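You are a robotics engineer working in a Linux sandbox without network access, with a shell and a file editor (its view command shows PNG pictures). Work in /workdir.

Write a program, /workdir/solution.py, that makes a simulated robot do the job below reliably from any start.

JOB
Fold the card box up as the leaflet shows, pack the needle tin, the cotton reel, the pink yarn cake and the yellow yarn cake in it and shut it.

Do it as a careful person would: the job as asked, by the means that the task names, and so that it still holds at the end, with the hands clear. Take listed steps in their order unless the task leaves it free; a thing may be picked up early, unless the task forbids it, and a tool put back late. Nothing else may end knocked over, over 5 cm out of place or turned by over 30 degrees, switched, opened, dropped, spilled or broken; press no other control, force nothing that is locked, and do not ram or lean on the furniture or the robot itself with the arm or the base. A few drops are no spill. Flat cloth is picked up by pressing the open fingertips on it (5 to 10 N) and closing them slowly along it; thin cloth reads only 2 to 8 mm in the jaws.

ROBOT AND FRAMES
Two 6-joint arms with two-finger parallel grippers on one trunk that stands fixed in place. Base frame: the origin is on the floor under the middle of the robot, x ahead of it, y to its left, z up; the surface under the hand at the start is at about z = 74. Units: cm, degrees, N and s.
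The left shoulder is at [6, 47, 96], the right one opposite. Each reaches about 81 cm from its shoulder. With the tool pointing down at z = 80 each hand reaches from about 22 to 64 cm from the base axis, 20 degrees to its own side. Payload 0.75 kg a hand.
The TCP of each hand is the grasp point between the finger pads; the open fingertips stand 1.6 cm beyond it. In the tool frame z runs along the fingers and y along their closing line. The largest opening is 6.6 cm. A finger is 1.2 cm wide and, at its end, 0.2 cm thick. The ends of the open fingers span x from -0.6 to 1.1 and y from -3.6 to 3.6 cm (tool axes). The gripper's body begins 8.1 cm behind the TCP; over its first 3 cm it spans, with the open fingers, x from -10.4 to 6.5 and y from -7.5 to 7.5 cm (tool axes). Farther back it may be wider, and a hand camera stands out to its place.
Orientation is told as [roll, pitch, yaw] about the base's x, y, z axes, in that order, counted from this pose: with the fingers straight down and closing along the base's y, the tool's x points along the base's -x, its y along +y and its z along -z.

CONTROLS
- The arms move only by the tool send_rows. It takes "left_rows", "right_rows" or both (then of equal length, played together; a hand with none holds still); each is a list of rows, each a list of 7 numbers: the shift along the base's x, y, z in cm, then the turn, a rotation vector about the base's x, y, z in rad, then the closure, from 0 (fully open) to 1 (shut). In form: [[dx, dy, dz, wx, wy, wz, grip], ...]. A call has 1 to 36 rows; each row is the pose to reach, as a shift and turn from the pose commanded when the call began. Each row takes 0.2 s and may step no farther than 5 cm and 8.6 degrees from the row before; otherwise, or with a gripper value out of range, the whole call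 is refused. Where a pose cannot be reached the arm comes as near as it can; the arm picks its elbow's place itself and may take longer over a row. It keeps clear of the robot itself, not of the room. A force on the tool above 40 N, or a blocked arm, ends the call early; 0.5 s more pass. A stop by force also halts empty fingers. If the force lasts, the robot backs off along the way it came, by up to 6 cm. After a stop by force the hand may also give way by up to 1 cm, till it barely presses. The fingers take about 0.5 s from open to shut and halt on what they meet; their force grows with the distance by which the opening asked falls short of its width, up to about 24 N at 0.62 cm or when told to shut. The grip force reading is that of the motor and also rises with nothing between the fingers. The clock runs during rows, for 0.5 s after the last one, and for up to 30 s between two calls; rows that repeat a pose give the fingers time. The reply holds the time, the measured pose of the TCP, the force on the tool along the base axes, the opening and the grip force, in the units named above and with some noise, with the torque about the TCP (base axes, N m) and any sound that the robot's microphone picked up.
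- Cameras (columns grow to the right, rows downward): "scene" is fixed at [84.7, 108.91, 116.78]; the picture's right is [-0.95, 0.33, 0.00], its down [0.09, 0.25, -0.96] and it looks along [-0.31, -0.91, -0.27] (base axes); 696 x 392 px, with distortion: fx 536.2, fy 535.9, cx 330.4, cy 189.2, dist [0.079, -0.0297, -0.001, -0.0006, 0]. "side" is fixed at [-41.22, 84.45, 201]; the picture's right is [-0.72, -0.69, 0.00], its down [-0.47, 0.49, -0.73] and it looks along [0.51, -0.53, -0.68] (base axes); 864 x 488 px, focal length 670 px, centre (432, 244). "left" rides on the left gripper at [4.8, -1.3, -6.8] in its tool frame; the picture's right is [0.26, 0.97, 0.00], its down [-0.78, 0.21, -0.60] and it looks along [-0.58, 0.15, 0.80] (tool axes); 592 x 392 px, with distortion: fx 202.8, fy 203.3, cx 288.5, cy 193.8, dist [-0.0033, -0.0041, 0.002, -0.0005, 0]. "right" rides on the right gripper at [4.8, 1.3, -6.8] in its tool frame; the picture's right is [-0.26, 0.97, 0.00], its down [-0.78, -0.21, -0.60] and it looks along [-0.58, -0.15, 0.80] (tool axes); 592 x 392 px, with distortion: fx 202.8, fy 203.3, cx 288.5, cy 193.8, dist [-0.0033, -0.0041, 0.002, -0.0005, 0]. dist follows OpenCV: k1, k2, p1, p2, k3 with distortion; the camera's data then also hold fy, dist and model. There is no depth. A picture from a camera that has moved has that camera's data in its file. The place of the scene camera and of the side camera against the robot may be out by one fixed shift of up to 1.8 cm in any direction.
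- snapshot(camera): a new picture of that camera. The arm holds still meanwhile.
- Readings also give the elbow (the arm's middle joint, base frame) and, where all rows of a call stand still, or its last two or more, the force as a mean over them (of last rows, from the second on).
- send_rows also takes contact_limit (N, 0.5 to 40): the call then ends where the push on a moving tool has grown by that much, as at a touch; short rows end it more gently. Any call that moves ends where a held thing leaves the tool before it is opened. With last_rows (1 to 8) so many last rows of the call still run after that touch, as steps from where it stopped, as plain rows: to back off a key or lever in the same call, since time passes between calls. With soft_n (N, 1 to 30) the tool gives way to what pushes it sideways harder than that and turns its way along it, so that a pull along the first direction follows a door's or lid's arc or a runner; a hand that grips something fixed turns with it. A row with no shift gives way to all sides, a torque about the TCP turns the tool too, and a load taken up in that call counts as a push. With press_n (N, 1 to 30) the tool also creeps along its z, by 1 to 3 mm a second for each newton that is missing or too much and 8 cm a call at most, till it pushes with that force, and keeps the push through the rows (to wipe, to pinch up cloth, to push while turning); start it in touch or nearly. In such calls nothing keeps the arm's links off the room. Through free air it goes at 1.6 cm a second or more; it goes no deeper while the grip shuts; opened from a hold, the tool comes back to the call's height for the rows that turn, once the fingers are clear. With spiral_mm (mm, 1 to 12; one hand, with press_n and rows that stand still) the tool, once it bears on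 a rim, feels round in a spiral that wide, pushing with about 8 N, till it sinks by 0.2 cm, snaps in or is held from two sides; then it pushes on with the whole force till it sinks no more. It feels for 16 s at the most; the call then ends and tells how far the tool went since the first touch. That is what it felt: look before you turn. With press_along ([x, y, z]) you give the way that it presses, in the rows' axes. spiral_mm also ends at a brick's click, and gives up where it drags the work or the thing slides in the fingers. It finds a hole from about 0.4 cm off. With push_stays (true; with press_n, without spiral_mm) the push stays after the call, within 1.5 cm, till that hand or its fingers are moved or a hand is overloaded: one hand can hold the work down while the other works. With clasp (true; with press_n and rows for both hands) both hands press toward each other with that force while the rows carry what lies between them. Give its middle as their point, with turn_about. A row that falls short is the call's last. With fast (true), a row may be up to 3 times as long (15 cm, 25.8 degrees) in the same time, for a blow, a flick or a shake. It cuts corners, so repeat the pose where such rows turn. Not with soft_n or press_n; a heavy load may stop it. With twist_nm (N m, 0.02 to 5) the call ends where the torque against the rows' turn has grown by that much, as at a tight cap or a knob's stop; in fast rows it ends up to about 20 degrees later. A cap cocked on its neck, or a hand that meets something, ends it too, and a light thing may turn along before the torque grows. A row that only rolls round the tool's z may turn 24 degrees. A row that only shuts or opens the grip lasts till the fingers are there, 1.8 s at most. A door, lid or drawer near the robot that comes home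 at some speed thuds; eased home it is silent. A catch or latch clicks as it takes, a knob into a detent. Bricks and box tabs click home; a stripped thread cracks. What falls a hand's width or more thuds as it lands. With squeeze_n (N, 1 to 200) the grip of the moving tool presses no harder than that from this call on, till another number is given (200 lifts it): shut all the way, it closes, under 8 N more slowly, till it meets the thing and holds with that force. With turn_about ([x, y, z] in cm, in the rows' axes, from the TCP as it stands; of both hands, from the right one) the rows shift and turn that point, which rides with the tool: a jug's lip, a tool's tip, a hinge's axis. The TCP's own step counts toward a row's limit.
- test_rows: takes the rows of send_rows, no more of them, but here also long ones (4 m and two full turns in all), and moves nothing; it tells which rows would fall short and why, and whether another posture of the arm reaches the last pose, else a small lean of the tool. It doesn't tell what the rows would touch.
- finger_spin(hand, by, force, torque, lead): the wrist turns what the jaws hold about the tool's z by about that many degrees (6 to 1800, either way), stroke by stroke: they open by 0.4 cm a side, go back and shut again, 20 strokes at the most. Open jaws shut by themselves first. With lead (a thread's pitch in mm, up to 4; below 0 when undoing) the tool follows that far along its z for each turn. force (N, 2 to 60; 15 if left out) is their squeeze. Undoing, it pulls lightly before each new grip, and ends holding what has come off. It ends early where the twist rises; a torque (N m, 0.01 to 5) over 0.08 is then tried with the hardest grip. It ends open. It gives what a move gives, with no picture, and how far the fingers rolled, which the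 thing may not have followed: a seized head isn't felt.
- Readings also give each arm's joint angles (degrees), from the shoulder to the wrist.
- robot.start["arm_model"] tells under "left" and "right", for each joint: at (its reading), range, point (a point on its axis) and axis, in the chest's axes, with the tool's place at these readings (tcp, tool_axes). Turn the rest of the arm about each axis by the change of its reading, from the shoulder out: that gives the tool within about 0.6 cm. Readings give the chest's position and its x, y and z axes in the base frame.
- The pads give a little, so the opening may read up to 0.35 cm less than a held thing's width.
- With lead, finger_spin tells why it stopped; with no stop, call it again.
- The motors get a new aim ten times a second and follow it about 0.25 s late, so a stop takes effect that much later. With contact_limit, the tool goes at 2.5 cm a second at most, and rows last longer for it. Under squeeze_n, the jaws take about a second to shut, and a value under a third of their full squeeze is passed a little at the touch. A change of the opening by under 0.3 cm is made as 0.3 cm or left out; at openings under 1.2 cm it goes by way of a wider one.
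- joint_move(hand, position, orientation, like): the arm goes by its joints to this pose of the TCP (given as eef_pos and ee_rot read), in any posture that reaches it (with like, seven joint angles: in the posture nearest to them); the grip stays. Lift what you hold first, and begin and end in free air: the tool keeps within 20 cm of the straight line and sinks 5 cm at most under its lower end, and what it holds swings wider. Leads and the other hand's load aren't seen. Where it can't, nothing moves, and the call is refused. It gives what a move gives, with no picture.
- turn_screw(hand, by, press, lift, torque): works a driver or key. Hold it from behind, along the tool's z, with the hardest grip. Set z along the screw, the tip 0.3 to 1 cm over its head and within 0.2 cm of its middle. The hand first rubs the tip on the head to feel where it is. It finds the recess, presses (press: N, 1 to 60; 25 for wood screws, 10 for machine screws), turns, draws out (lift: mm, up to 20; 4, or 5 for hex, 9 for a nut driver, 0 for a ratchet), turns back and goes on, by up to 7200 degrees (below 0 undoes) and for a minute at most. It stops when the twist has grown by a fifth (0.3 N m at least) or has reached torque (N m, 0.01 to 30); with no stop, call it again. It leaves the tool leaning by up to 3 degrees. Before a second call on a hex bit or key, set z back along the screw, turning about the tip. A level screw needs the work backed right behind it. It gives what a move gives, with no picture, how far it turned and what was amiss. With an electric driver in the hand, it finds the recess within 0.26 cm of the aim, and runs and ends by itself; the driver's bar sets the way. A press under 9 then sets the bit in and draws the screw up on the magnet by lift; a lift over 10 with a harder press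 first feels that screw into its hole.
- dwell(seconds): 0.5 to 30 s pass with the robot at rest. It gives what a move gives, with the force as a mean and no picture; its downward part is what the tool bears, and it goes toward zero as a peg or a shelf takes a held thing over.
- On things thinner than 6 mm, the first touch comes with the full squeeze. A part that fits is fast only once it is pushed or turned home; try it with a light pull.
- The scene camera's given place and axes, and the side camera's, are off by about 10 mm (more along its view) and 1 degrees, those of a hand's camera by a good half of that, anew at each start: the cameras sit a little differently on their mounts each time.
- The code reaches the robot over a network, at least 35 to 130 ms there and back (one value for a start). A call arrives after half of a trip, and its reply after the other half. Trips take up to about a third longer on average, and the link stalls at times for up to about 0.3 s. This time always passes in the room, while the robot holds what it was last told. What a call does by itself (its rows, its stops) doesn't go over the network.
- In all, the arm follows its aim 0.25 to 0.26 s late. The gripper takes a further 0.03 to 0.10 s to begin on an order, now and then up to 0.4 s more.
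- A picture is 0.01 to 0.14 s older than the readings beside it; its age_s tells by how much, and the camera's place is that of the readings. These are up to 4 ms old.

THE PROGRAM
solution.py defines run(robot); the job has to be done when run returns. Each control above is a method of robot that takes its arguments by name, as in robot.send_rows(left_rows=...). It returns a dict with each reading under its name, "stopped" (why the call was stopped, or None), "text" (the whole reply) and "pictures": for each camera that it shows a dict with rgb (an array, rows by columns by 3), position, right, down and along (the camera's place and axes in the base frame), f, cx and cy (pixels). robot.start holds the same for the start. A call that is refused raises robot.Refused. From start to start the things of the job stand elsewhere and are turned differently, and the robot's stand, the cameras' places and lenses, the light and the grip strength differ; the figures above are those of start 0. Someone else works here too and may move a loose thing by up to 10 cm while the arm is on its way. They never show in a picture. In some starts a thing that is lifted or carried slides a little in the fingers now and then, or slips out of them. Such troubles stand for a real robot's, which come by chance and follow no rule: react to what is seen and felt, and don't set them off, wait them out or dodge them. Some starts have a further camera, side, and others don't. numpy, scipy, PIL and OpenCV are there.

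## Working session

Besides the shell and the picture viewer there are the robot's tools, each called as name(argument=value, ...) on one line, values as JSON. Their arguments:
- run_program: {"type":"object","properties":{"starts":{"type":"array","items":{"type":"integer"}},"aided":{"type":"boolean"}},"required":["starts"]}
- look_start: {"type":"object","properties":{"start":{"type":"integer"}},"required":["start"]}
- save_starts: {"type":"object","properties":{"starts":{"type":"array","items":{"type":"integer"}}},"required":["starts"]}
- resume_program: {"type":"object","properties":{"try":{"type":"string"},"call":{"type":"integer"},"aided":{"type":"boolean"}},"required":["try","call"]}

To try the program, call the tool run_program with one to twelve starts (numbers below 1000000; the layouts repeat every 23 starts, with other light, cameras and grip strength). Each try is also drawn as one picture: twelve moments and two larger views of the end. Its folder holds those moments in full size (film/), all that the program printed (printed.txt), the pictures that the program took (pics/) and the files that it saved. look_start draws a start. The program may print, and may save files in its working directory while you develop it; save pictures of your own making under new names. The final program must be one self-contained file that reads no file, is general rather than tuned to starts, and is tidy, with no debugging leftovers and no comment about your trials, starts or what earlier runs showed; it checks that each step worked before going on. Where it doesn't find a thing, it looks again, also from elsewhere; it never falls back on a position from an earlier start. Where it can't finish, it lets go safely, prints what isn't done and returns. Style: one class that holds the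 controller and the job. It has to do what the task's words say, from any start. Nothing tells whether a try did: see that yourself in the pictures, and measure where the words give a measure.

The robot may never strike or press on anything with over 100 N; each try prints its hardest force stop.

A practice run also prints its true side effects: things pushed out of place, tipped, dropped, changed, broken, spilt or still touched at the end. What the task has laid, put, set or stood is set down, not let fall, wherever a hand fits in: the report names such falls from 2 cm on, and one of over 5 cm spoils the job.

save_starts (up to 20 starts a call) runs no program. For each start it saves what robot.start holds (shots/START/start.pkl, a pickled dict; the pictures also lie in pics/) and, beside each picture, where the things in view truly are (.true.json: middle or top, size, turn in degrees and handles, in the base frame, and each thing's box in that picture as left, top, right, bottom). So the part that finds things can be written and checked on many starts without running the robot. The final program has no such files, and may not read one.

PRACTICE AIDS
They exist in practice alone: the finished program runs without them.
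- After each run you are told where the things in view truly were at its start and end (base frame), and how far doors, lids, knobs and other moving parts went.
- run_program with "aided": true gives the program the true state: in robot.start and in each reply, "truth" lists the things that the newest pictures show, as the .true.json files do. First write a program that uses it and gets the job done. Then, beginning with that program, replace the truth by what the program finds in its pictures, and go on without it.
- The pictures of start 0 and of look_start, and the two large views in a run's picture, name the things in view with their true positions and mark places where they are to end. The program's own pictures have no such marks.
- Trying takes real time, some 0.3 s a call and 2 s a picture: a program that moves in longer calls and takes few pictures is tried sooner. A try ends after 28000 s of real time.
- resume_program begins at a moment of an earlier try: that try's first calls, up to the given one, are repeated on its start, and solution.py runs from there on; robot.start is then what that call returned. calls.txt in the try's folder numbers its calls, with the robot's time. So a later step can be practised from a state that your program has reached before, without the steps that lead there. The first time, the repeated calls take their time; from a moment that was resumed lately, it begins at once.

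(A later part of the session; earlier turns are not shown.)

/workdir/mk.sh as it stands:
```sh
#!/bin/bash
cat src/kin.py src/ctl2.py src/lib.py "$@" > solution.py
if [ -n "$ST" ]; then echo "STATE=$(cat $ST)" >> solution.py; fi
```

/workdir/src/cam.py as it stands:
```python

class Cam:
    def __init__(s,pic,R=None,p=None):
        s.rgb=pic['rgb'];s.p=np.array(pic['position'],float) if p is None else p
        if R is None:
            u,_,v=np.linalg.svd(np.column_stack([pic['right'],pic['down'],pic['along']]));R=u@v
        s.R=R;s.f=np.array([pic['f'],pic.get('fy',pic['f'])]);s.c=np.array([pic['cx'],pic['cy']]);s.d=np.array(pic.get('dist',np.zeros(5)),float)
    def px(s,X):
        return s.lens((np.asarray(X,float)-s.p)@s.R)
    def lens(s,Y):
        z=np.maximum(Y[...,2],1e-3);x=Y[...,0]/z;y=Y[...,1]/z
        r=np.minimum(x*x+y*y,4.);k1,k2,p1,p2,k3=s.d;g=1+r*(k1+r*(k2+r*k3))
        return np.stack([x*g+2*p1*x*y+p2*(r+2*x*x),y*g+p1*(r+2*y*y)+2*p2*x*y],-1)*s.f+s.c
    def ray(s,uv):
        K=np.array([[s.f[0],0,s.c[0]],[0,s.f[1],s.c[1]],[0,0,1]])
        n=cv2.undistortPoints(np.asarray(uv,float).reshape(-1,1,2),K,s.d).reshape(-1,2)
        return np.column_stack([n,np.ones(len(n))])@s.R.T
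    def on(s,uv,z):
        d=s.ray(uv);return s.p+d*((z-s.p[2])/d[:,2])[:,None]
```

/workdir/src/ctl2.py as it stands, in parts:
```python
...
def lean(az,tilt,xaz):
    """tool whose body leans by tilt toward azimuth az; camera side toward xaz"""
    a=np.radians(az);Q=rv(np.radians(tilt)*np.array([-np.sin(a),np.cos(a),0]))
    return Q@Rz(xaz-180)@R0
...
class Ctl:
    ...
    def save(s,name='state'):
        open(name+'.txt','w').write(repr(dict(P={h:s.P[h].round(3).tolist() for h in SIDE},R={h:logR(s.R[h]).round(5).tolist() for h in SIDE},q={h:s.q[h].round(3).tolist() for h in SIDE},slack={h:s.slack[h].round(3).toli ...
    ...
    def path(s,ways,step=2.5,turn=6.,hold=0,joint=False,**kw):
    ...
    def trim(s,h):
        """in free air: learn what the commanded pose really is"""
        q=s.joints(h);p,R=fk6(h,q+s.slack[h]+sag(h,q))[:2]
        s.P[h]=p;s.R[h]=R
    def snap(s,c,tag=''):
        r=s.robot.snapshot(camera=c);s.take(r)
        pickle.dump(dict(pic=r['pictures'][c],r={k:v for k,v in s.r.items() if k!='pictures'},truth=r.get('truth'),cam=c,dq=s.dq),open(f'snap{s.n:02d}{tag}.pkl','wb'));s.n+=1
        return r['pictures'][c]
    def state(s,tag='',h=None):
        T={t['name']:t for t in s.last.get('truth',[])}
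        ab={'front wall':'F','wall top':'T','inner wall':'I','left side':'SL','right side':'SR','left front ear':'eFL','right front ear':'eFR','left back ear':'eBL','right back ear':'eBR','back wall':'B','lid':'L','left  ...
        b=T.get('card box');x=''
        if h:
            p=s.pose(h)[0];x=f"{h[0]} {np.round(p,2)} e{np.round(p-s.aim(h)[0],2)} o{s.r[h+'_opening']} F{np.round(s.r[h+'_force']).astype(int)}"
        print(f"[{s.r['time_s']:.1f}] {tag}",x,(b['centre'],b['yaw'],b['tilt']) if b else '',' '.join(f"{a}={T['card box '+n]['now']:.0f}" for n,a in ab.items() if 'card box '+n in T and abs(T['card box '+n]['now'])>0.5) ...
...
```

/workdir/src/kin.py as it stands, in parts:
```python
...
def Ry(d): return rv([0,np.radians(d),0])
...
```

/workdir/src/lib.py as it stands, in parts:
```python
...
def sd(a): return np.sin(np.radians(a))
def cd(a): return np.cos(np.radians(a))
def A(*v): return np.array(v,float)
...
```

```bash
cd /workdir; cat summ.py | head -30; python3 summ.py; cat rect.py; cat edge.py | head -60; ls v | head -100
```

```text
import json,glob,pickle
for s in range(23):
    T={}
    for f in glob.glob(f'shots/{s}/pics/*.true.json'):
        for t in json.load(open(f))['things']:
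            T[t['name']]=t
    d=pickle.load(open(f'shots/{s}/start.pkl','rb'))
    print(s,[k for k in d if k in('scene','side','left','right')],d['left_eef_pos'],d['right_eef_pos'],d['chest position'])
    for n,t in T.items():
        if 'moves' not in t: print('   ',n,t.get('centre',t.get('top')),t['size'],t['yaw'])
    if s<2:
        for n,t in T.items():
            if 'moves' in t: print('   ',{k:v for k,v in t.items() if k!='box'})
0 [] [34.73, 6.3, 98.87] [40.33, -21.79, 96.56] [0.0, -0.02, 95.99]
    card box [43.7, -12.0, 74.1] [16.3, 17.3, 0.3] 3.0
    needle tin [60.7, -34.7, 74.9] [7.0, 3.0, 1.8] 4.0
    card box inside [43.7, -11.8, 74.3] [13.6, 13.6] 3.0
    cotton reel [46.2, -46.2, 75.1] [4.0, 4.0, 2.3] 86.0
    pink yarn cake [65.2, 21.0, 75.2] [4.8, 4.8, 2.4] 3.0
    yellow yarn cake [64.8, 30.6, 75.2] [4.8, 4.8, 2.4] 90.0
    {'name': 'card box front wall', 'centre': [44.4, -23.3, 74.1], 'moves': 'turns', 'axis': [-1.0, -0.06, 0.0], 'pivot': [44.2, -20.6, 74.1], 'now': -0.0, 'shut_open': [90.0, 0.0]}
    {'name': 'card box wall top', 'centre': [44.6, -26.3, 74.1], 'moves': 'turns', 'axis': [-1.0, -0.06, 0.0], 'pivot': [44.6, -25.9, 74.1], 'now': -0.0, 'shut_open': [90.0, 0.0]}
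    {'name': 'card box left front ear', 'centre': [33.6, -23.9, 74.1], 'handles': [[34.8, -26.1, 74.1]], 'moves': 'turns', 'axis': [-1.0, -0.06, 0.0], 'pivot': [33.4, -20.9, 74.1], 'now': -0.0, 'shut_open': [90.0, 0.0]}
    {'name': 'card box inner wall', 'centre': [44.7, -29.2, 74.1], 'handles': [[44.9, -31.0, 74.1]], 'moves': 'turns', 'axis': [-1.0, -0.06, 0.0], 'pivot': [44.6, -26.6, 74.1], 'now': -0.0, 'shut_open': [90.0, 0.0]}
    {'name': 'card box left lid wing', 'centre': [32.6, 9.9, 74.1], 'handles': [[30.9, 11.0, 74.1]], 'moves': 'turns', 'axis': [-0.06, 1.0, 0.0], 'pivot': [34.7, 9.7, 74.1], 'now': 0.0, 'shut_open': [90.0, 0.0]}
    {'name': 'card box left side', 'centre': [32.9, -12.6, 74.1], 'moves': 'turns', 'axis': [-0.06, 1.0, 0.0], 'pivot': [35.6, -12.5, 74.1], 'now': -0.0, 'shut_open': [90.0, 0.0]}
    {'name': 'card box left back ear', 'centre': [32.3, -1.4, 74.1], 'handles': [[33.2, 0.9, 74.1]], 'moves': 'turns', 'axis': [1.0, 0.06, 0.0], 'pivot': [32.4, -4.3, 74.1], 'now': 0.0, 'shut_open': [90.0, 0.0]}
    {'name': 'card box lid', 'centre': [42.4, 10.1, 74.1], 'moves': 'turns', 'axis': [1.0, 0.06, 0.0], 'pivot': [42.9, 1.9, 74.1], 'now': 0.0, 'shut_open': [90.0, 0.0]}
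    {'name': 'card box right front ear', 'centre': [55.2, -22.6, 74.1], 'handles': [[54.9, -24.9, 74.1]], 'moves': 'turns', 'axis': [-1.0, -0.06, 0.0], 'pivot': [55.1, -19.6, 74.1], 'now': -0.0, 'shut_open': [90.0, 0.0]}
    {'name': 'card box back wall', 'centre': [43.1, -0.7, 74.1], 'moves': 'turns', 'axis': [1.0, 0.06, 0.0], 'pivot': [43.2, -3.3, 74.1], 'now': -0.0, 'shut_open': [90.0, 0.0]}
1 [] [28.44, 5.08, 106.33] [42.22, -31.11, 96.64] [-0.03, -0.02, 96.0]
    card box [37.2, -12.1, 74.1] [16.3, 17.3, 0.3] -26.0
    needle tin [63.1, -44.8, 74.9] [7.0, 3.0, 1.8] 88.0
    card box inside [37.2, -12.0, 74.3] [13.6, 13.6] -26.0
    cotton reel [29.6, -52.9, 75.1] [4.0, 4.0, 2.3] 71.0
    pink yarn cake [29.4, 35.9, 75.2] [4.8, 4.8, 2.4] -159.0
    yellow yarn cake [49.1, 31.1, 75.2] [4.8, 4.8, 2.4] 105.0
    {'name': 'card box right front ear', 'centre': [41.9, -27.0, 74.1], 'handles': [[40.5, -28.8, 74.1]], 'moves': 'turns', 'axis': [-0.9, 0.44, 0.0], 'pivot': [43.2, -24.4, 74.1], 'now': -0.0, 'shut_open': [90.0, 0.0]}
    {'name': 'card box wall top', 'centre': [30.8, -25.0, 74.1], 'moves': 'turns', 'axis': [-0.9, 0.44, 0.0], 'pivot': [31.0, -24.7, 74.1], 'now': -0.0, 'shut_open': [90.0, 0.0]}
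    {'name': 'card box inner wall', 'centre': [29.5, -27.6, 74.1], 'handles': [[28.7, -29.2, 74.1]], 'moves': 'turns', 'axis': [-0.9, 0.44, 0.0], 'pivot': [30.7, -25.3, 74.1], 'now': -0.0, 'shut_open': [90.0, 0.0]}
    {'name': 'card box front wall', 'centre': [32.2, -22.3, 74.1], 'moves': 'turns', 'axis': [-0.9, 0.44, 0.0], 'pivot': [33.3, -19.9, 74.1], 'now': -0.0, 'shut_open': [90.0, 0.0]}
    {'name': 'card box right side', 'centre': [46.9, -16.9, 74.1], 'moves': 'turns', 'axis': [-0.44, -0.9, 0.0], 'pivot': [44.5, -15.7, 74.1], 'now': -0.0, 'shut_open': [90.0, 0.0]}
    {'name': 'card box left back ear', 'centre': [32.4, 2.7, 74.1], 'handles': [[34.4, 4.3, 74.1]], 'moves': 'turns', 'axis': [0.9, -0.44, 0.0], 'pivot': [31.1, 0.1, 74.1], 'now': 0.0, 'shut_open': [90.0, 0.0]}
    {'name': 'card box left front ear', 'centre': [22.5, -17.5, 74.1], 'handles': [[22.4, -19.9, 74.1]], 'moves': 'turns', 'axis': [-0.9, 0.44, 0.0], 'pivot': [23.7, -14.8, 74.1], 'now': -0.0, 'shut_open': [90.0, 0.0]}
    {'name': 'card box left lid wing', 'centre': [38.3, 12.3, 74.1], 'handles': [[37.4, 14.2, 74.1]], 'moves': 'turns', 'axis': [0.44, 0.9, 0.0], 'pivot': [40.0, 11.1, 74.1], 'now': 0.0, 'shut_open': [90.0, 0.0]}
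    {'name': 'card box right back ear', 'centre': [51.8, -6.8, 74.1], 'handles': [[52.4, -4.6, 74.1]], 'moves': 'turns', 'axis': [0.9, -0.44, 0.0], 'pivot': [50.6, -9.5, 74.1], 'now': 0.0, 'shut_open': [90.0, 0.0]}
    {'name': 'card box left side', 'centre': [27.5, -7.3, 74.1], 'moves': 'turns', 'axis': [0.44, 0.9, 0.0], 'pivot': [29.9, -8.5, 74.1], 'now': -0.0, 'shut_open': [90.0, 0.0]}
2 [] [34.32, 8.14, 101.5] [32.52, -13.87, 100.96] [0.02, -0.01, 96.0]
    card box [33.6, -9.8, 74.1] [16.3, 17.3, 0.3] -33.0
    needle tin [41.6, -38.2, 74.9] [7.0, 3.0, 1.8] 164.0
    card box inside [33.7, -9.7, 74.3] [13.6, 13.6] -33.0
    cotton reel [43.4, -31.2, 75.1] [4.0, 4.0, 2.3] 33.0
    pink yarn cake [24.9, 36.3, 75.2] [4.8, 4.8, 2.4] 159.0
    yellow yarn cake [58.9, 34.7, 75.2] [4.8, 4.8, 2.4] -163.0
3 [] [27.64, 8.55, 105.47] [30.61, -17.7, 106.29] [0.01, 0.01, 96.01]
    card box [35.4, -10.5, 74.1] [16.3, 17.3, 0.3] -29.0
    needle tin [54.4, -44.3, 74.9] [7.0, 3.0, 1.8] -45.0
    card box inside [35.5, -10.4, 74.3] [13.6, 13.6] -29.0
    cotton reel [23.6, -45.3, 75.1] [4.0, 4.0, 2.3] -12.0
    pink yarn cake [62.4, 29.5, 75.2] [4.8, 4.8, 2.4] -52.0
    yellow yarn cake [32.9, 36.5, 75.2] [4.8, 4.8, 2.4] 48.0
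4 [] [28.21, 6.35, 105.95] [35.88, -27.54, 99.76] [-0.03, 0.02, 96.01]
    card box [46.9, -14.5, 74.1] [16.3, 17.3, 0.3] 6.0
    needle tin [45.5, -46.3, 74.9] [7.0, 3.0, 1.8] 17.0
    card box inside [46.8, -14.3, 74.3] [13.6, 13.6] 6.0
    cotton reel [29.3, -47.2, 75.1] [4.0, 4.0, 2.3] -135.0
    pink yarn cake [39.2, 30.6, 75.2] [4.8, 4.8, 2.4] 61.0
    yellow yarn cake [64.1, 23.2, 75.2] [4.8, 4.8, 2.4] -98.0
5 [] [32.56, 13.85, 104.11] [38.67, -15.5, 98.08] [0.0, -0.0, 96.0]
    card box [39.2, -5.4, 74.1] [16.3, 17.3, 0.3] 1.0
    needle tin [43.2, -33.1, 74.9] [7.0, 3.0, 1.8] -23.0
    card box inside [39.2, -5.3, 74.3] [13.6, 13.6] 1.0
    cotton reel [59.0, -24.3, 75.1] [4.0, 4.0, 2.3] -43.0
    pink yarn cake [40.4, 35.3, 75.2] [4.8, 4.8, 2.4] -104.0
    yellow yarn cake [54.2, 32.4, 75.2] [4.8, 4.8, 2.4] 89.0
6 [] [33.12, 12.54, 105.29] [37.75, -17.63, 96.83] [-0.0, 0.0, 95.99]
    card box [44.0, -10.1, 74.1] [16.3, 17.3, 0.3] 171.0
    needle tin [58.7, -46.3, 74.9] [7.0, 3.0, 1.8] -111.0
    card box inside [44.0, -10.2, 74.3] [13.6, 13.6] 171.0
    cotton reel [24.2, -21.4, 75.1] [4.0, 4.0, 2.3] 126.0
    pink yarn cake [38.4, 36.7, 75.2] [4.8, 4.8, 2.4] 55.0
    yellow yarn cake [57.1, 36.7, 75.2] [4.8, 4.8, 2.4] -28.0
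7 [] [37.63, 18.17, 98.07] [32.96, -12.59, 104.18] [0.01, 0.01, 96.0]
    card box [44.6, 0.3, 74.1] [16.3, 17.3, 0.3] 165.0
    needle tin [41.3, -40.2, 74.9] [7.0, 3.0, 1.8] -38.0
    card box inside [44.6, 0.1, 74.3] [13.6, 13.6] 165.0
    cotton reel [61.6, -49.1, 75.1] [4.0, 4.0, 2.3] -64.0
    pink yarn cake [56.4, 37.5, 75.2] [4.8, 4.8, 2.4] -92.0
    yellow yarn cake [36.2, 40.5, 75.2] [4.8, 4.8, 2.4] -41.0
8 [] [32.93, 12.89, 100.37] [43.94, -26.18, 98.03] [0.0, 0.0, 96.01]
    card box [37.1, -7.4, 74.1] [16.3, 17.3, 0.3] 3.0
    needle tin [38.4, -37.9, 74.9] [7.0, 3.0, 1.8] -144.0
    card box inside [37.1, -7.2, 74.3] [13.6, 13.6] 3.0
    cotton reel [26.9, -43.0, 75.1] [4.0, 4.0, 2.3] -108.0
    pink yarn cake [34.9, 33.6, 75.2] [4.8, 4.8, 2.4] -70.0
    yellow yarn cake [40.0, 47.9, 75.2] [4.8, 4.8, 2.4] 56.0
9 [] [35.64, 21.78, 105.65] [26.13, -12.56, 107.3] [-0.01, -0.0, 96.01]
    card box [34.3, -6.3, 74.1] [16.3, 17.3, 0.3] -36.0
    needle tin [36.0, -35.1, 74.9] [7.0, 3.0, 1.8] 119.0
    card box inside [34.4, -6.1, 74.3] [13.6, 13.6] -36.0
    cotton reel [58.5, -22.2, 75.1] [4.0, 4.0, 2.3] -101.0
    pink yarn cake [42.9, 34.2, 75.2] [4.8, 4.8, 2.4] 32.0
    yellow yarn cake [42.4, 55.5, 75.2] [4.8, 4.8, 2.4] -6.0
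10 [] [38.05, 17.26, 97.54] [32.89, -12.71, 100.01] [0.01, 0.0, 96.01]
    card box [39.5, -4.7, 74.1] [16.3, 17.3, 0.3] 26.0
    needle tin [34.4, -43.9, 74.9] [7.0, 3.0, 1.8] -5.0
    card box inside [39.5, -4.6, 74.3] [13.6, 13.6] 26.0
    cotton reel [30.7, -26.4, 75.1] [4.0, 4.0, 2.3] 158.0
    pink yarn cake [32.2, 38.4, 75.2] [4.8, 4.8, 2.4] 127.0
    yellow yarn cake [48.1, 39.0, 75.2] [4.8, 4.8, 2.4] -121.0
11 [] [34.89, 27.21, 96.78] [33.36, -11.68, 103.44] [0.0, 0.01, 96.01]
    card box [34.2, 4.4, 74.1] [16.3, 17.3, 0.3] 11.0
    needle tin [35.8, -35.1, 74.9] [7.0, 3.0, 1.8] -16.0
    card box inside [34.2, 4.6, 74.3] [13.6, 13.6] 11.0
    cotton reel [36.9, -21.2, 75.1] [4.0, 4.0, 2.3] -39.0
    pink yarn cake [28.7, 49.5, 75.2] [4.8, 4.8, 2.4] 146.0
    yellow yarn cake [47.9, 32.3, 75.2] [4.8, 4.8, 2.4] 23.0
12 [] [32.86, 12.91, 98.24] [36.23, -20.79, 105.01] [-0.0, -0.02, 96.0]
    card box [41.5, -0.7, 74.1] [16.3, 17.3, 0.3] 23.0
    needle tin [42.6, -35.3, 74.9] [7.0, 3.0, 1.8] 62.0
    card box inside [41.4, -0.6, 74.3] [13.6, 13.6] 23.0
    cotton reel [50.9, -46.1, 75.1] [4.0, 4.0, 2.3] -140.0
    pink yarn cake [48.8, 33.5, 75.2] [4.8, 4.8, 2.4] 65.0
    yellow yarn cake [65.1, 24.0, 75.2] [4.8, 4.8, 2.4] 110.0
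13 [] [33.88, 9.9, 96.8] [36.7, -19.89, 99.41] [0.01, -0.01, 95.98]
    card box [48.0, -6.8, 74.1] [16.3, 17.3, 0.3] 9.0
    needle tin [54.8, -49.4, 74.9] [7.0, 3.0, 1.8] -87.0
    card box inside [48.0, -6.6, 74.3] [13.6, 13.6] 9.0
    cotton reel [45.8, -49.7, 75.1] [4.0, 4.0, 2.3] -146.0
    pink yarn cake [52.1, 33.3, 75.2] [4.8, 4.8, 2.4] -133.0
    yellow yarn cake [40.9, 45.8, 75.2] [4.8, 4.8, 2.4] 18.0
14 [] [34.65, 6.7, 98.13] [35.4, -22.26, 106.9] [0.01, -0.01, 95.99]
    card box [42.7, -5.1, 74.1] [16.3, 17.3, 0.3] 28.0
    needle tin [58.9, -45.1, 74.9] [7.0, 3.0, 1.8] -73.0
    card box inside [42.6, -5.0, 74.3] [13.6, 13.6] 28.0
    cotton reel [48.8, -44.0, 75.1] [4.0, 4.0, 2.3] 59.0
    pink yarn cake [37.9, 32.8, 75.2] [4.8, 4.8, 2.4] 105.0
    yellow yarn cake [50.4, 27.4, 75.2] [4.8, 4.8, 2.4] 143.0
15 [] [27.89, 7.86, 106.84] [43.9, -29.71, 100.54] [0.01, -0.0, 96.01]
    card box [42.5, -13.3, 74.1] [16.3, 17.3, 0.3] 9.0
    needle tin [45.7, -49.3, 74.9] [7.0, 3.0, 1.8] -98.0
    card box inside [42.5, -13.1, 74.3] [13.6, 13.6] 9.0
    cotton reel [59.7, -27.3, 75.1] [4.0, 4.0, 2.3] -81.0
    pink yarn cake [36.2, 38.3, 75.2] [4.8, 4.8, 2.4] -116.0
    yellow yarn cake [59.0, 33.3, 75.2] [4.8, 4.8, 2.4] 8.0
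16 [] [28.33, 5.81, 106.42] [43.75, -29.88, 96.83] [-0.0, -0.0, 96.0]
    card box [34.5, -7.6, 74.1] [16.3, 17.3, 0.3] 6.0
    needle tin [30.8, -47.4, 74.9] [7.0, 3.0, 1.8] -91.0
    card box inside [34.4, -7.5, 74.3] [13.6, 13.6] 6.0
    cotton reel [52.3, -47.3, 75.1] [4.0, 4.0, 2.3] 37.0
    pink yarn cake [37.8, 38.3, 75.2] [4.8, 4.8, 2.4] -174.0
    yellow yarn cake [56.1, 28.6, 75.2] [4.8, 4.8, 2.4] 143.0
17 [] [34.13, 9.15, 103.36] [36.75, -19.77, 100.88] [-0.0, -0.01, 96.02]
    card box [42.6, -10.6, 74.1] [16.3, 17.3, 0.3] 5.0
    needle tin [46.7, -40.2, 74.9] [7.0, 3.0, 1.8] 160.0
    card box inside [42.6, -10.4, 74.3] [13.6, 13.6] 5.0
    cotton reel [73.4, -42.8, 75.1] [4.0, 4.0, 2.3] 125.0
    pink yarn cake [68.1, 30.2, 75.2] [4.8, 4.8, 2.4] 175.0
    yellow yarn cake [52.5, 33.1, 75.2] [4.8, 4.8, 2.4] 77.0
18 [] [32.72, 13.52, 103.58] [37.96, -17.18, 98.22] [-0.01, 0.0, 96.0]
    card box [34.1, -6.0, 74.1] [16.3, 17.3, 0.3] 7.0
    needle tin [43.1, -38.1, 74.9] [7.0, 3.0, 1.8] -24.0
    card box inside [34.0, -5.9, 74.3] [13.6, 13.6] 7.0
    cotton reel [57.8, -33.6, 75.1] [4.0, 4.0, 2.3] -144.0
    pink yarn cake [53.7, 36.9, 75.2] [4.8, 4.8, 2.4] -73.0
    yellow yarn cake [28.3, 36.7, 75.2] [4.8, 4.8, 2.4] 173.0
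19 [] [34.5, 7.58, 103.61] [36.26, -20.69, 103.89] [0.01, 0.0, 95.99]
    card box [47.6, -6.5, 74.1] [16.3, 17.3, 0.3] 23.0
    needle tin [35.8, -37.3, 74.9] [7.0, 3.0, 1.8] 43.0
    card box inside [47.5, -6.3, 74.3] [13.6, 13.6] 23.0
    cotton reel [44.4, -54.8, 75.1] [4.0, 4.0, 2.3] -119.0
    pink yarn cake [35.6, 34.2, 75.2] [4.8, 4.8, 2.4] -163.0
    yellow yarn cake [43.5, 31.2, 75.2] [4.8, 4.8, 2.4] -83.0
20 [] [39.85, 12.31, 96.69] [31.97, -15.1, 103.51] [-0.01, 0.0, 96.01]
    card box [44.6, -5.7, 74.1] [16.3, 17.3, 0.3] 30.0
    needle tin [38.0, -52.7, 74.9] [7.0, 3.0, 1.8] -40.0
    card box inside [44.5, -5.6, 74.3] [13.6, 13.6] 30.0
    cotton reel [33.6, -27.4, 75.1] [4.0, 4.0, 2.3] -159.0
    pink yarn cake [40.8, 30.3, 75.2] [4.8, 4.8, 2.4] 178.0
    yellow yarn cake [53.9, 30.2, 75.2] [4.8, 4.8, 2.4] -136.0
21 [] [33.54, 11.0, 97.34] [32.62, -13.47, 104.76] [0.01, 0.0, 96.01]
    card box [32.4, -4.6, 74.1] [16.3, 17.3, 0.3] 13.0
    needle tin [48.5, -35.7, 74.9] [7.0, 3.0, 1.8] 121.0
    card box inside [32.3, -4.4, 74.3] [13.6, 13.6] 13.0
    cotton reel [32.7, -36.1, 75.1] [4.0, 4.0, 2.3] -59.0
    pink yarn cake [40.5, 50.4, 75.2] [4.8, 4.8, 2.4] 80.0
    yellow yarn cake [36.0, 33.2, 75.2] [4.8, 4.8, 2.4] -22.0
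22 [] [33.05, 12.58, 103.29] [27.63, -8.46, 106.84] [-0.0, -0.0, 96.01]
    card box [37.8, -3.7, 74.1] [16.3, 17.3, 0.3] 6.0
    needle tin [51.7, -31.6, 74.9] [7.0, 3.0, 1.8] 37.0
    card box inside [37.8, -3.5, 74.3] [13.6, 13.6] 6.0
    cotton reel [25.4, -32.7, 75.1] [4.0, 4.0, 2.3] 152.0
    pink yarn cake [54.2, 33.6, 75.2] [4.8, 4.8, 2.4] -103.0
    yellow yarn cake [45.9, 42.2, 75.2] [4.8, 4.8, 2.4] -101.0
exec(open('src/kin.py').read());exec(open('src/cam.py').read())
import glob
def top(cam,c,yaw,res=20,z=74.3,xr=(-16,16),yr=(-23,38)):
    X,Y=np.meshgrid(np.arange(xr[0],xr[1],1/res),np.arange(yr[1],yr[0],-1/res))
    P=np.stack([X,Y,0*X],-1)@Rz(yaw).T+[c[0],c[1],z]
    uv=cam.px(P).astype(np.float32)
    return cv2.remap(cam.rgb,uv[...,0],uv[...,1],cv2.INTER_CUBIC)
if __name__=='__main__':
    ims=[]
    for i in (0,1,2,4,12,13,14,15):
        d=pickle.load(open(f'runs/004_start0/snap{i:02d}.pkl','rb'))
        im=top(Cam(d['pic']),(43.7,-12),3.4,res=12).copy()
        for x in(-13.48,-8.15,8.15,13.48): cv2.line(im,(int((x+16)*12),0),(int((x+16)*12),2000),(0,0,255),1)
        for y in(-19.88,-8.66,8.66,34.67): cv2.line(im,(0,int((38-y)*12)),(2000,int((38-y)*12)),(0,0,255),1)
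        ims.append(im)
    cv2.imwrite('v/a.png',np.vstack([np.hstack(ims[:4]),np.hstack(ims[4:])])[:,:,::-1])
exec(open('src/kin.py').read());exec(open('src/cam.py').read())
import json
def plan(cam,z,res=4):
    Y,X=np.meshgrid(np.arange(65,-65,-1/res),np.arange(90,0,-1/res))
    P=np.stack([X,Y,0*X+z],-1);uv=cam.px(P).astype(np.float32)
    im=cv2.remap(cam.rgb,uv[...,0],uv[...,1],cv2.INTER_LINEAR)
    for x in range(10,90,10): cv2.line(im,(0,(90-x)*res),(999,(90-x)*res),(0,0,255) if x!=20 else (255,0,0),1)
    for y in range(-60,61,20): cv2.line(im,((65-y)*res,0),((65-y)*res,999),(0,0,255),1)
    return im
ims=[]
for s in range(23):
    d=pickle.load(open(f'shots/{s}/start.pkl','rb'))['pictures']
    c='side' if d['side']['position'][0]>15 else 'scene' if d['scene']['position'][0]>15 else 'side'
    im=plan(Cam(d[c]),74,3);cv2.putText(im,str(s),(5,25),0,0.8,(255,0,0),2);ims.append(im)
ims.append(im*0)
cv2.imwrite('v/a.png',np.vstack([np.hstack(ims[i:i+4]) for i in range(0,24,4)])[:,:,::-1])
a.png
all_left0.png
all_left1.png
all_right0.png
all_right1.png
all_scene0.png
all_scene1.png
all_side0.png
all_side1.png
b.png
top.png
```

```bash
cd /workdir; python3 edge.py
```

```text
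(no output)
```

View /workdir/v/a.png

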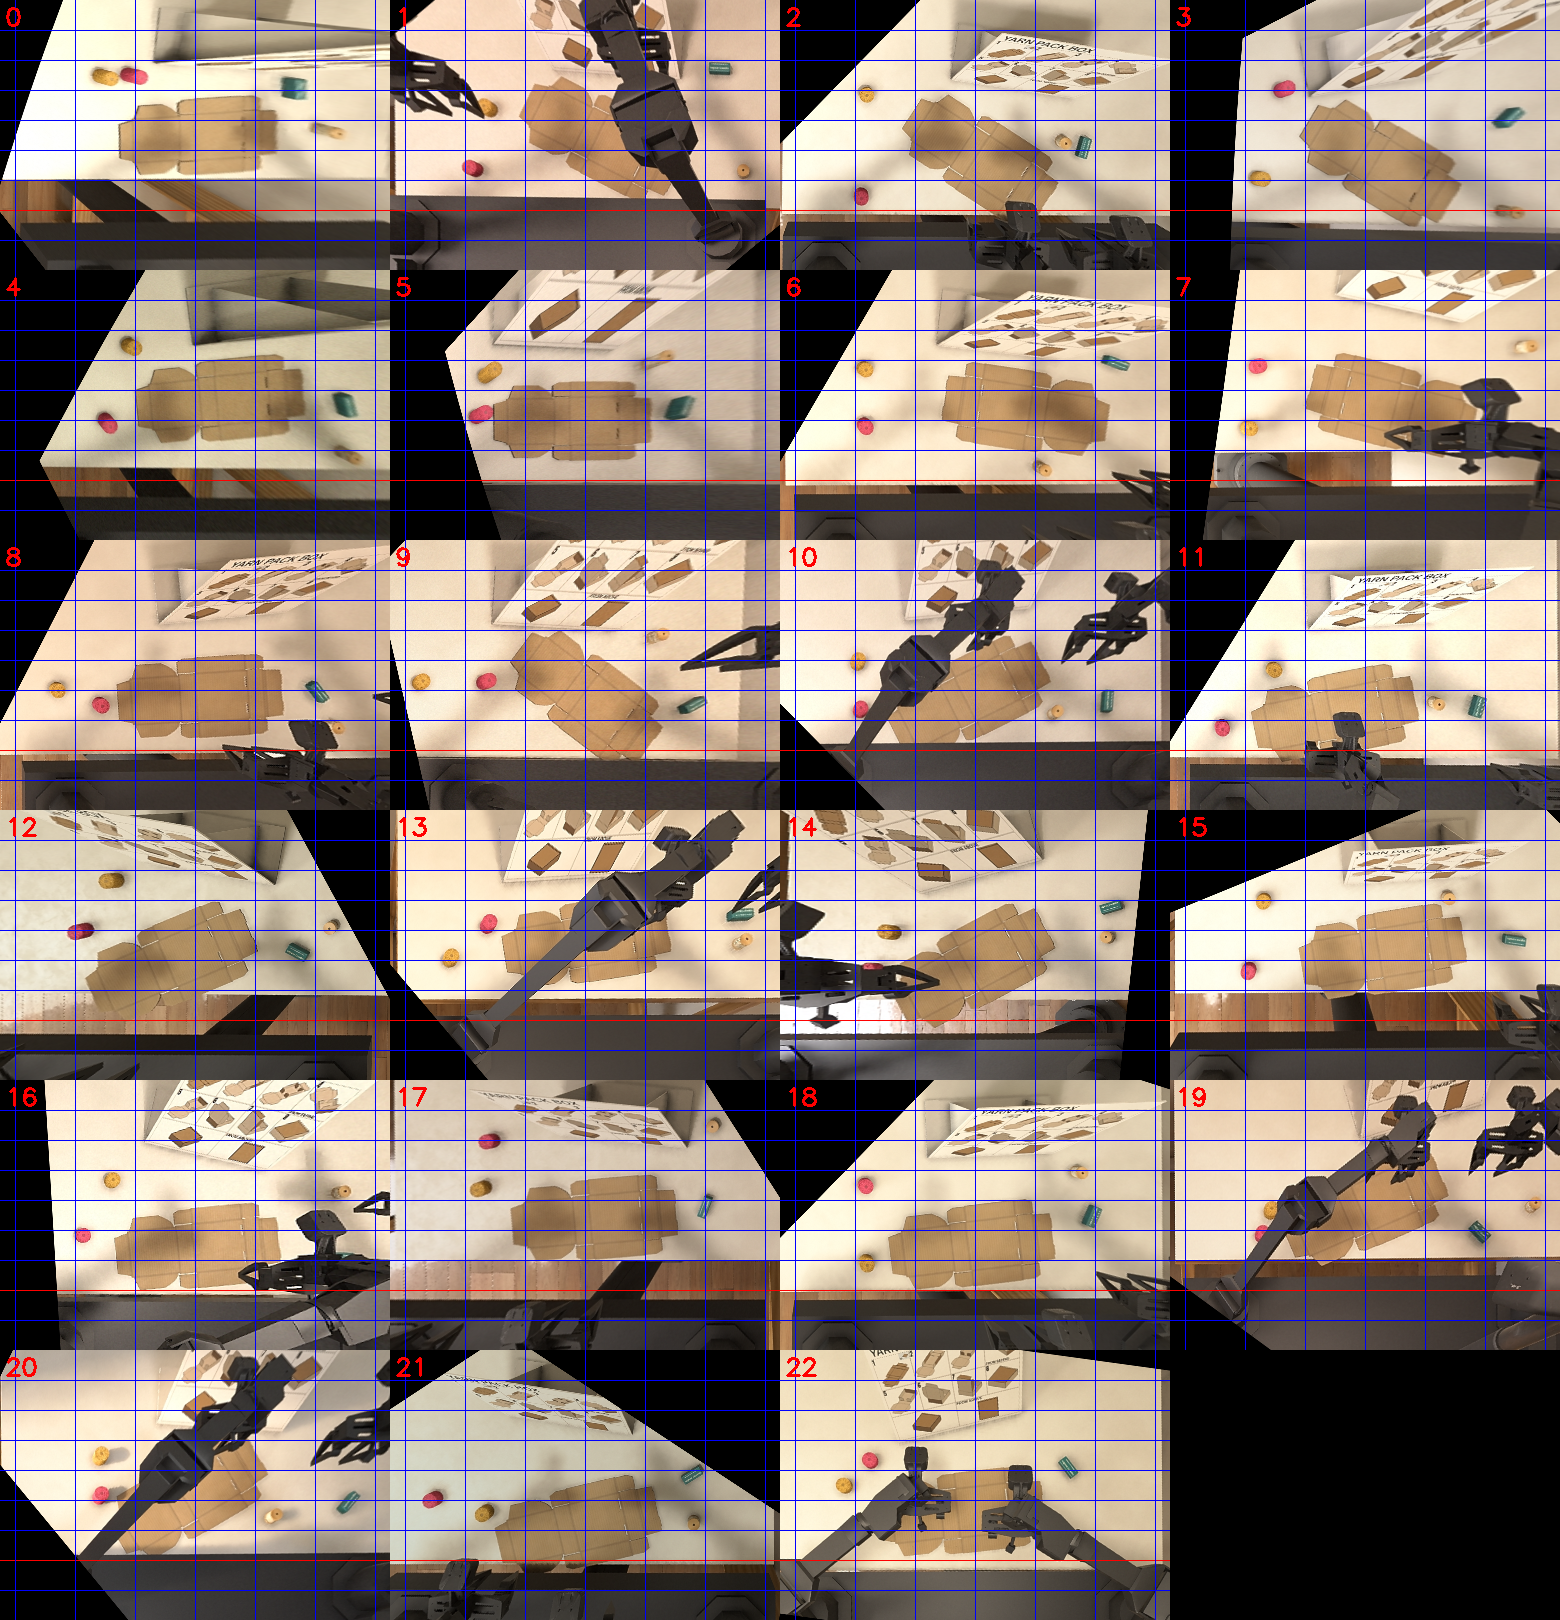

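```bash
cd /workdir; cat >> src/lib.py <<'E'
def sides(c,tilt=28,o=4.0,rho=8,y=2.5,N=6):
    S={R:1,L:-1};az={R:270,L:90}
    def at(h,u,z,F=(0,0),rho=rho,yy=y):
        s=S[h];Q=Ry(s*rho)@lean(az[h],tilt,az[h])
        return (A(s*(8.15+u),-s*yy,z+0.48*sd(tilt))-A(s*cd(rho),0,-sd(rho))*o/2,Q,1-o/6.6,A(-s*F[0],0,F[1]))
    def both(pts,**kw): return c.path({h:[at(h,*p) for p in pts] for h in S},**kw)
    def rep(t): c.state(t,R);c.state(t,L)
    both([(5.9,7)],joint=True)
    for h in S:c.trim(h)
    both([(5.9,1),(5.9,0.0,(0,-3))],step=1.5,hold=1);rep('down')
    both([(5.0,0,(N,-2))],step=0.3,hold=1);rep('in')
    for a,z,f in((10,0.9,N),(25,2.0,N-1),(45,2.9,3.5),(70,3.5,2.5)):
        u=5.32*cd(a)+0.14*sd(a)-(5.32*sd(a)-z)*(sd(rho)+0.1)-0.3*(a<30)
        both([(u,z,(f,0))],step=0.4);rep(str(a))
    def on(a): return (4*cd(a)+0.14*sd(a),0.14+4*sd(a)-0.14*cd(a),(2.5*sd(a),2.5*cd(a)))
    both([on(a) for a in(90,105)],step=0.6);rep('105')
    both([on(a) for a in(120,130,140)],step=0.6,hold=20);rep('140')
    both([on(a)[:2] for a in(120,100)]+[(1.5,4.3),(2,8)],step=1);rep('off')
E
cat > src/e10.py <<'E'
def run(robot):
    c=Ctl(robot)
    sides(c);c.snap('side');c.snap(L);c.snap(R);c.state()
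    c.save()
E
./mk.sh src/e10.py
```

```text
(no output)
```

run_program(starts=[5], aided=true)

```text
start 5: the program ran to its end; ended at 28 s after 14 calls; force stops 0; side effects: none; picture: runs/027_start5/film.png
truly, at the start (base frame, cm): card box middle [39.2, -5.4, 74.1], turned 1.0 degrees; needle tin middle [43.2, -33.1, 74.9], turned -23.0 degrees; card box inside top [39.2, -5.3, 74.3], turned 1.0 degrees; cotton reel middle [59.0, -24.3, 75.1], turned -43.0 degrees; pink yarn cake middle [40.4, 35.3, 75.2], turned -104.0 degrees; yellow yarn cake middle [54.2, 32.4, 75.2], turned 89.0 degrees; card box front wall middle [39.4, -16.8, 74.1], turned to -0.0 degrees (shut 90.0, open 0.0); card box wall top middle [39.4, -19.8, 74.1], turned to -0.0 degrees (shut 90.0, open 0.0); card box inner wall middle [39.5, -22.7, 74.1], turned to -0.0 degrees (shut 90.0, open 0.0); card box left front ear middle [28.6, -16.9, 74.1], turned to -0.0 degrees (shut 90.0, open 0.0); card box right front ear middle [50.2, -16.5, 74.1], turned to -0.0 degrees (shut 90.0, open 0.0); card box left side middle [28.4, -5.6, 74.1], turned to -0.0 degrees (shut 90.0, open 0.0); card box right side middle [50.0, -5.3, 74.1], turned to -0.0 degrees (shut 90.0, open 0.0); card box left lid wing middle [29.1, 16.9, 74.1], turned to 0.0 degrees (shut 90.0, open 0.0); card box lid middle [38.9, 16.7, 74.1], turned to 0.0 degrees (shut 90.0, open 0.0); card box left back ear middle [28.2, 5.6, 74.1], turned to 0.0 degrees (shut 90.0, open 0.0)
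truly, at the end (base frame, cm): card box middle [38.5, -8.0, 74.2], turned -6.0 degrees; needle tin middle [43.2, -33.1, 74.9], turned -23.0 degrees; card box inside top [38.6, -7.8, 74.3], turned -6.0 degrees; cotton reel middle [59.0, -24.3, 75.1], turned -43.0 degrees; pink yarn cake middle [40.4, 35.3, 75.2], turned -104.0 degrees; yellow yarn cake middle [54.2, 32.4, 75.2], turned 89.0 degrees; card box right side middle [49.3, -9.0, 74.2], turned to 0.1 degrees (shut 90.0, open 0.0); card box left side middle [27.8, -6.9, 74.2], turned to 0.7 degrees (shut 90.0, open 0.0); card box left back ear middle [28.9, 4.3, 74.2], turned to 0.4 degrees (shut 90.0, open 0.0); card box right back ear middle [50.4, 2.2, 74.2], turned to 1.3 degrees (shut 90.0, open 0.0); card box back wall middle [39.6, 3.3, 74.2], turned to 0.1 degrees (shut 90.0, open 0.0); card box right front ear middle [48.2, -20.2, 74.2], turned to -0.2 degrees (shut 90.0, open 0.0); card box left front ear middle [26.7, -18.1, 74.2], turned to -0.3 degrees (shut 90.0, open 0.0); card box front wall middle [37.5, -19.3, 74.2], turned to -0.0 degrees (shut 90.0, open 0.0); card box wall top middle [37.2, -22.2, 74.2], turned to -0.2 degrees (shut 90.0, open 0.0); card box left lid wing middle [31.0, 15.3, 74.2], turned to 0.0 degrees (shut 90.0, open 0.0)
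truly, parts that move: card box front wall turns from 90 (shut) to 0 (open) degrees: -0 at the start, -0 to -0 on the way, -0 at the end; card box wall top turns from 90 (shut) to 0 (open) degrees: -0 at the start, -0.2 to -0 on the way, -0.2 at the end; card box inner wall turns from 90 (shut) to 0 (open) degrees: -0 at the start, -0.1 to -0 on the way, -0.1 at the end; card box left front ear turns from 90 (shut) to 0 (open) degrees: -0 at the start, -0.3 to -0 on the way, -0.3 at the end; card box right front ear turns from 90 (shut) to 0 (open) degrees: -0 at the start, -0.2 to -0 on the way, -0.2 at the end; card box left side turns from 90 (shut) to 0 (open) degrees: -0 at the start, -0.1 to 1.4 on the way, 0.7 at the end; card box right side turns from 90 (shut) to 0 (open) degrees: -0 at the start, -0 to 0.1 on the way, 0.1 at the end; card box left lid wing turns from 90 (shut) to 0 (open) degrees: 0 at the start, 0 to 0 on the way, 0 at the end
[7.9] down r [12.   -2.78  0.6 ] e[-0.07 -0.28  0.09] o3.93 F[-14  -7   7] ([39.2, -5.4, 74.1], 1.0, 0) 
[7.9] down l [-12.23   2.64   0.66] e[-0.16  0.14  0.16] o3.98 F[-3  8 10] ([39.2, -5.4, 74.1], 1.0, 0) 
[9.2] in r [11.46 -2.91  0.64] e[ 0.29 -0.41  0.13] o4.16 F[24  6 -2] ([39.3, -5.5, 74.2], 1.0, 0) 
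[9.2] in l [-11.22   2.59   0.69] e[-0.05  0.09  0.18] o4.13 F[-15  12  10] ([39.3, -5.5, 74.2], 1.0, 0) 
[10.4] 10 r [11.3  -3.04  1.21] e[ 0.17 -0.54 -0.19] o4.14 F[23  6 -5] ([39.2, -5.4, 74.4], 0.0, 1) 
[10.4] 10 l [-11.26   2.85   0.65] e[-0.13  0.35 -0.76] o4.14 F[-8 -4 -8] ([39.2, -5.4, 74.4], 0.0, 1) 
[11.6] 25 r [11.12 -3.37  2.24] e[ 0.43 -0.87 -0.27] o4.12 F[21  4 -5] ([39.1, -5.5, 75.3], -1.0, 2) 
[11.6] 25 l [-11.34   2.93   1.35] e[-0.65  0.43 -1.16] o4.12 F[-11   2  -8] ([39.1, -5.5, 75.3], -1.0, 2) 
[12.9] 45 r [10.9  -3.82  3.35] e[ 1.07 -1.32 -0.05] o4.13 F[22  4 -5] ([38.9, -5.8, 76.2], -2.0, 3) B=-1
[12.9] 45 l [-11.45   2.77   2.11] e[-1.63  0.27 -1.3 ] o4.14 F[-11   2  -7] ([38.9, -5.8, 76.2], -2.0, 3) B=-1
[14.7] 70 r [10.46 -5.04  4.14] e[ 2.7  -2.54  0.14] o4.21 F[27  3 -3] ([38.7, -6.8, 77.1], -3.0, 4) B=-1
[14.7] 70 l [-11.6    2.06   2.89] e[-3.83 -0.44 -1.11] o4.21 F[-23  15   2] ([38.7, -6.8, 77.1], -3.0, 4) B=-1
  !! ['stopped in row 5 (left hand): the arm was blocked (hand on something outside); the commanded pose is now the measured one']
[16.5] 105 r [ 9.94 -6.49  5.11] e[0. 0. 0.] o4.93 F[-6 -4  0] ([38.4, -7.9, 76.7], -6.0, 4) SL=1 B=-1
[16.5] 105 l [-12.     1.5    2.75] e[0. 0. 0.] o3.98 F[ 3 -4  0] ([38.4, -7.9, 76.7], -6.0, 4) SL=1 B=-1
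[25.3] 140 r [ 2.8  -1.73  4.09] e[-0.4   0.77  0.76] o4.0 F[ 8  5 -4] ([38.5, -8.0, 74.2], -6.0, 0) SL=1 eBR=1
[25.3] 140 l [-1.89  2.45  4.63] e[ 1.31 -0.05  1.31] o4.03 F[-6  7  3] ([38.5, -8.0, 74.2], -6.0, 0) SL=1 eBR=1
[28.2] off r [ 8.61 -1.82  9.58] e[0.44 0.68 1.07] o4.0 F[ 0  1 -6] ([38.5, -8.0, 74.2], -6.0, 0) SL=1 eBR=1
[28.2] off l [-7.83  1.83  9.65] e[ 0.34 -0.67  1.15] o4.03 F[ 0 -1 -5] ([38.5, -8.0, 74.2], -6.0, 0) SL=1 eBR=1
[28.2]   ([38.5, -8.0, 74.2], -6.0, 0) SL=1 eBR=1
```

```bash
cd /workdir; python3 - <<'E'
s=open('src/lib.py').read();s=s[:s.index('def sides')]
s+='''def sides(c,tilt=28,y=2.0,N=5):
    S={R:1,L:-1};az={R:270,L:90}
    def at(h,u,z,rho=4,o=6.6,F=(0,0)):
        s=S[h];Q=Ry(s*rho)@lean(az[h],tilt,az[h])
        return (A(s*(8.15+u),-s*y,z+0.48*sd(tilt))-A(s*cd(rho),0,-sd(rho))*o/2,Q,1-o/6.6,A(-s*F[0],0,F[1]))
    def both(pts,**kw):
        if not c.path({h:[at(h,*p) for p in pts] for h in S},**kw): raise Exception('stopped')
    def rep(t): c.state(t,R);c.state(t,L)
    both([(5.9,7)],joint=True)
    for h in S:c.trim(h)
    both([(5.9,1),(5.9,0.0,4,6.6,(0,-3))],step=1.5,hold=1);rep('down')
    both([(5.15,0,4,6.6,(N,-2))],step=0.3,hold=1);rep('in')
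    for a in(8,16,24):
        z=5.32*sd(a);both([(5.32*cd(a)-0.2,z,-np.degrees(np.arcsin((z-0.2)/6.6)),6.6,(N,-2))],step=0.4,turn=2);rep(str(a))
    for a,z,f,rho,o in((45,3.1,3.5,-8,5.5),(70,3.6,2.5,0,4)):
        u=5.32*cd(a)+0.14*sd(a)-(5.32*sd(a)-z)*(sd(rho)+0.1)
        both([(u,z,rho,o,(f,0))],step=0.4);rep(str(a))
    def on(a): return (4*cd(a)+0.14*sd(a),0.14+4*sd(a)-0.14*cd(a),0,4,(2.5*sd(a),2.5*cd(a)))
    both([on(a) for a in(90,105)],step=0.6);rep('105')
    both([on(a) for a in(120,130,140)],step=0.6,hold=20);rep('140')
    both([on(a)[:4] for a in(120,100)]+[(1.5,4.3,0,4),(2,8,0,4)],step=1);rep('off')
'''
open('src/lib.py','w').write(s)
E
./mk.sh src/e10.py
```

```text
(no output)
```

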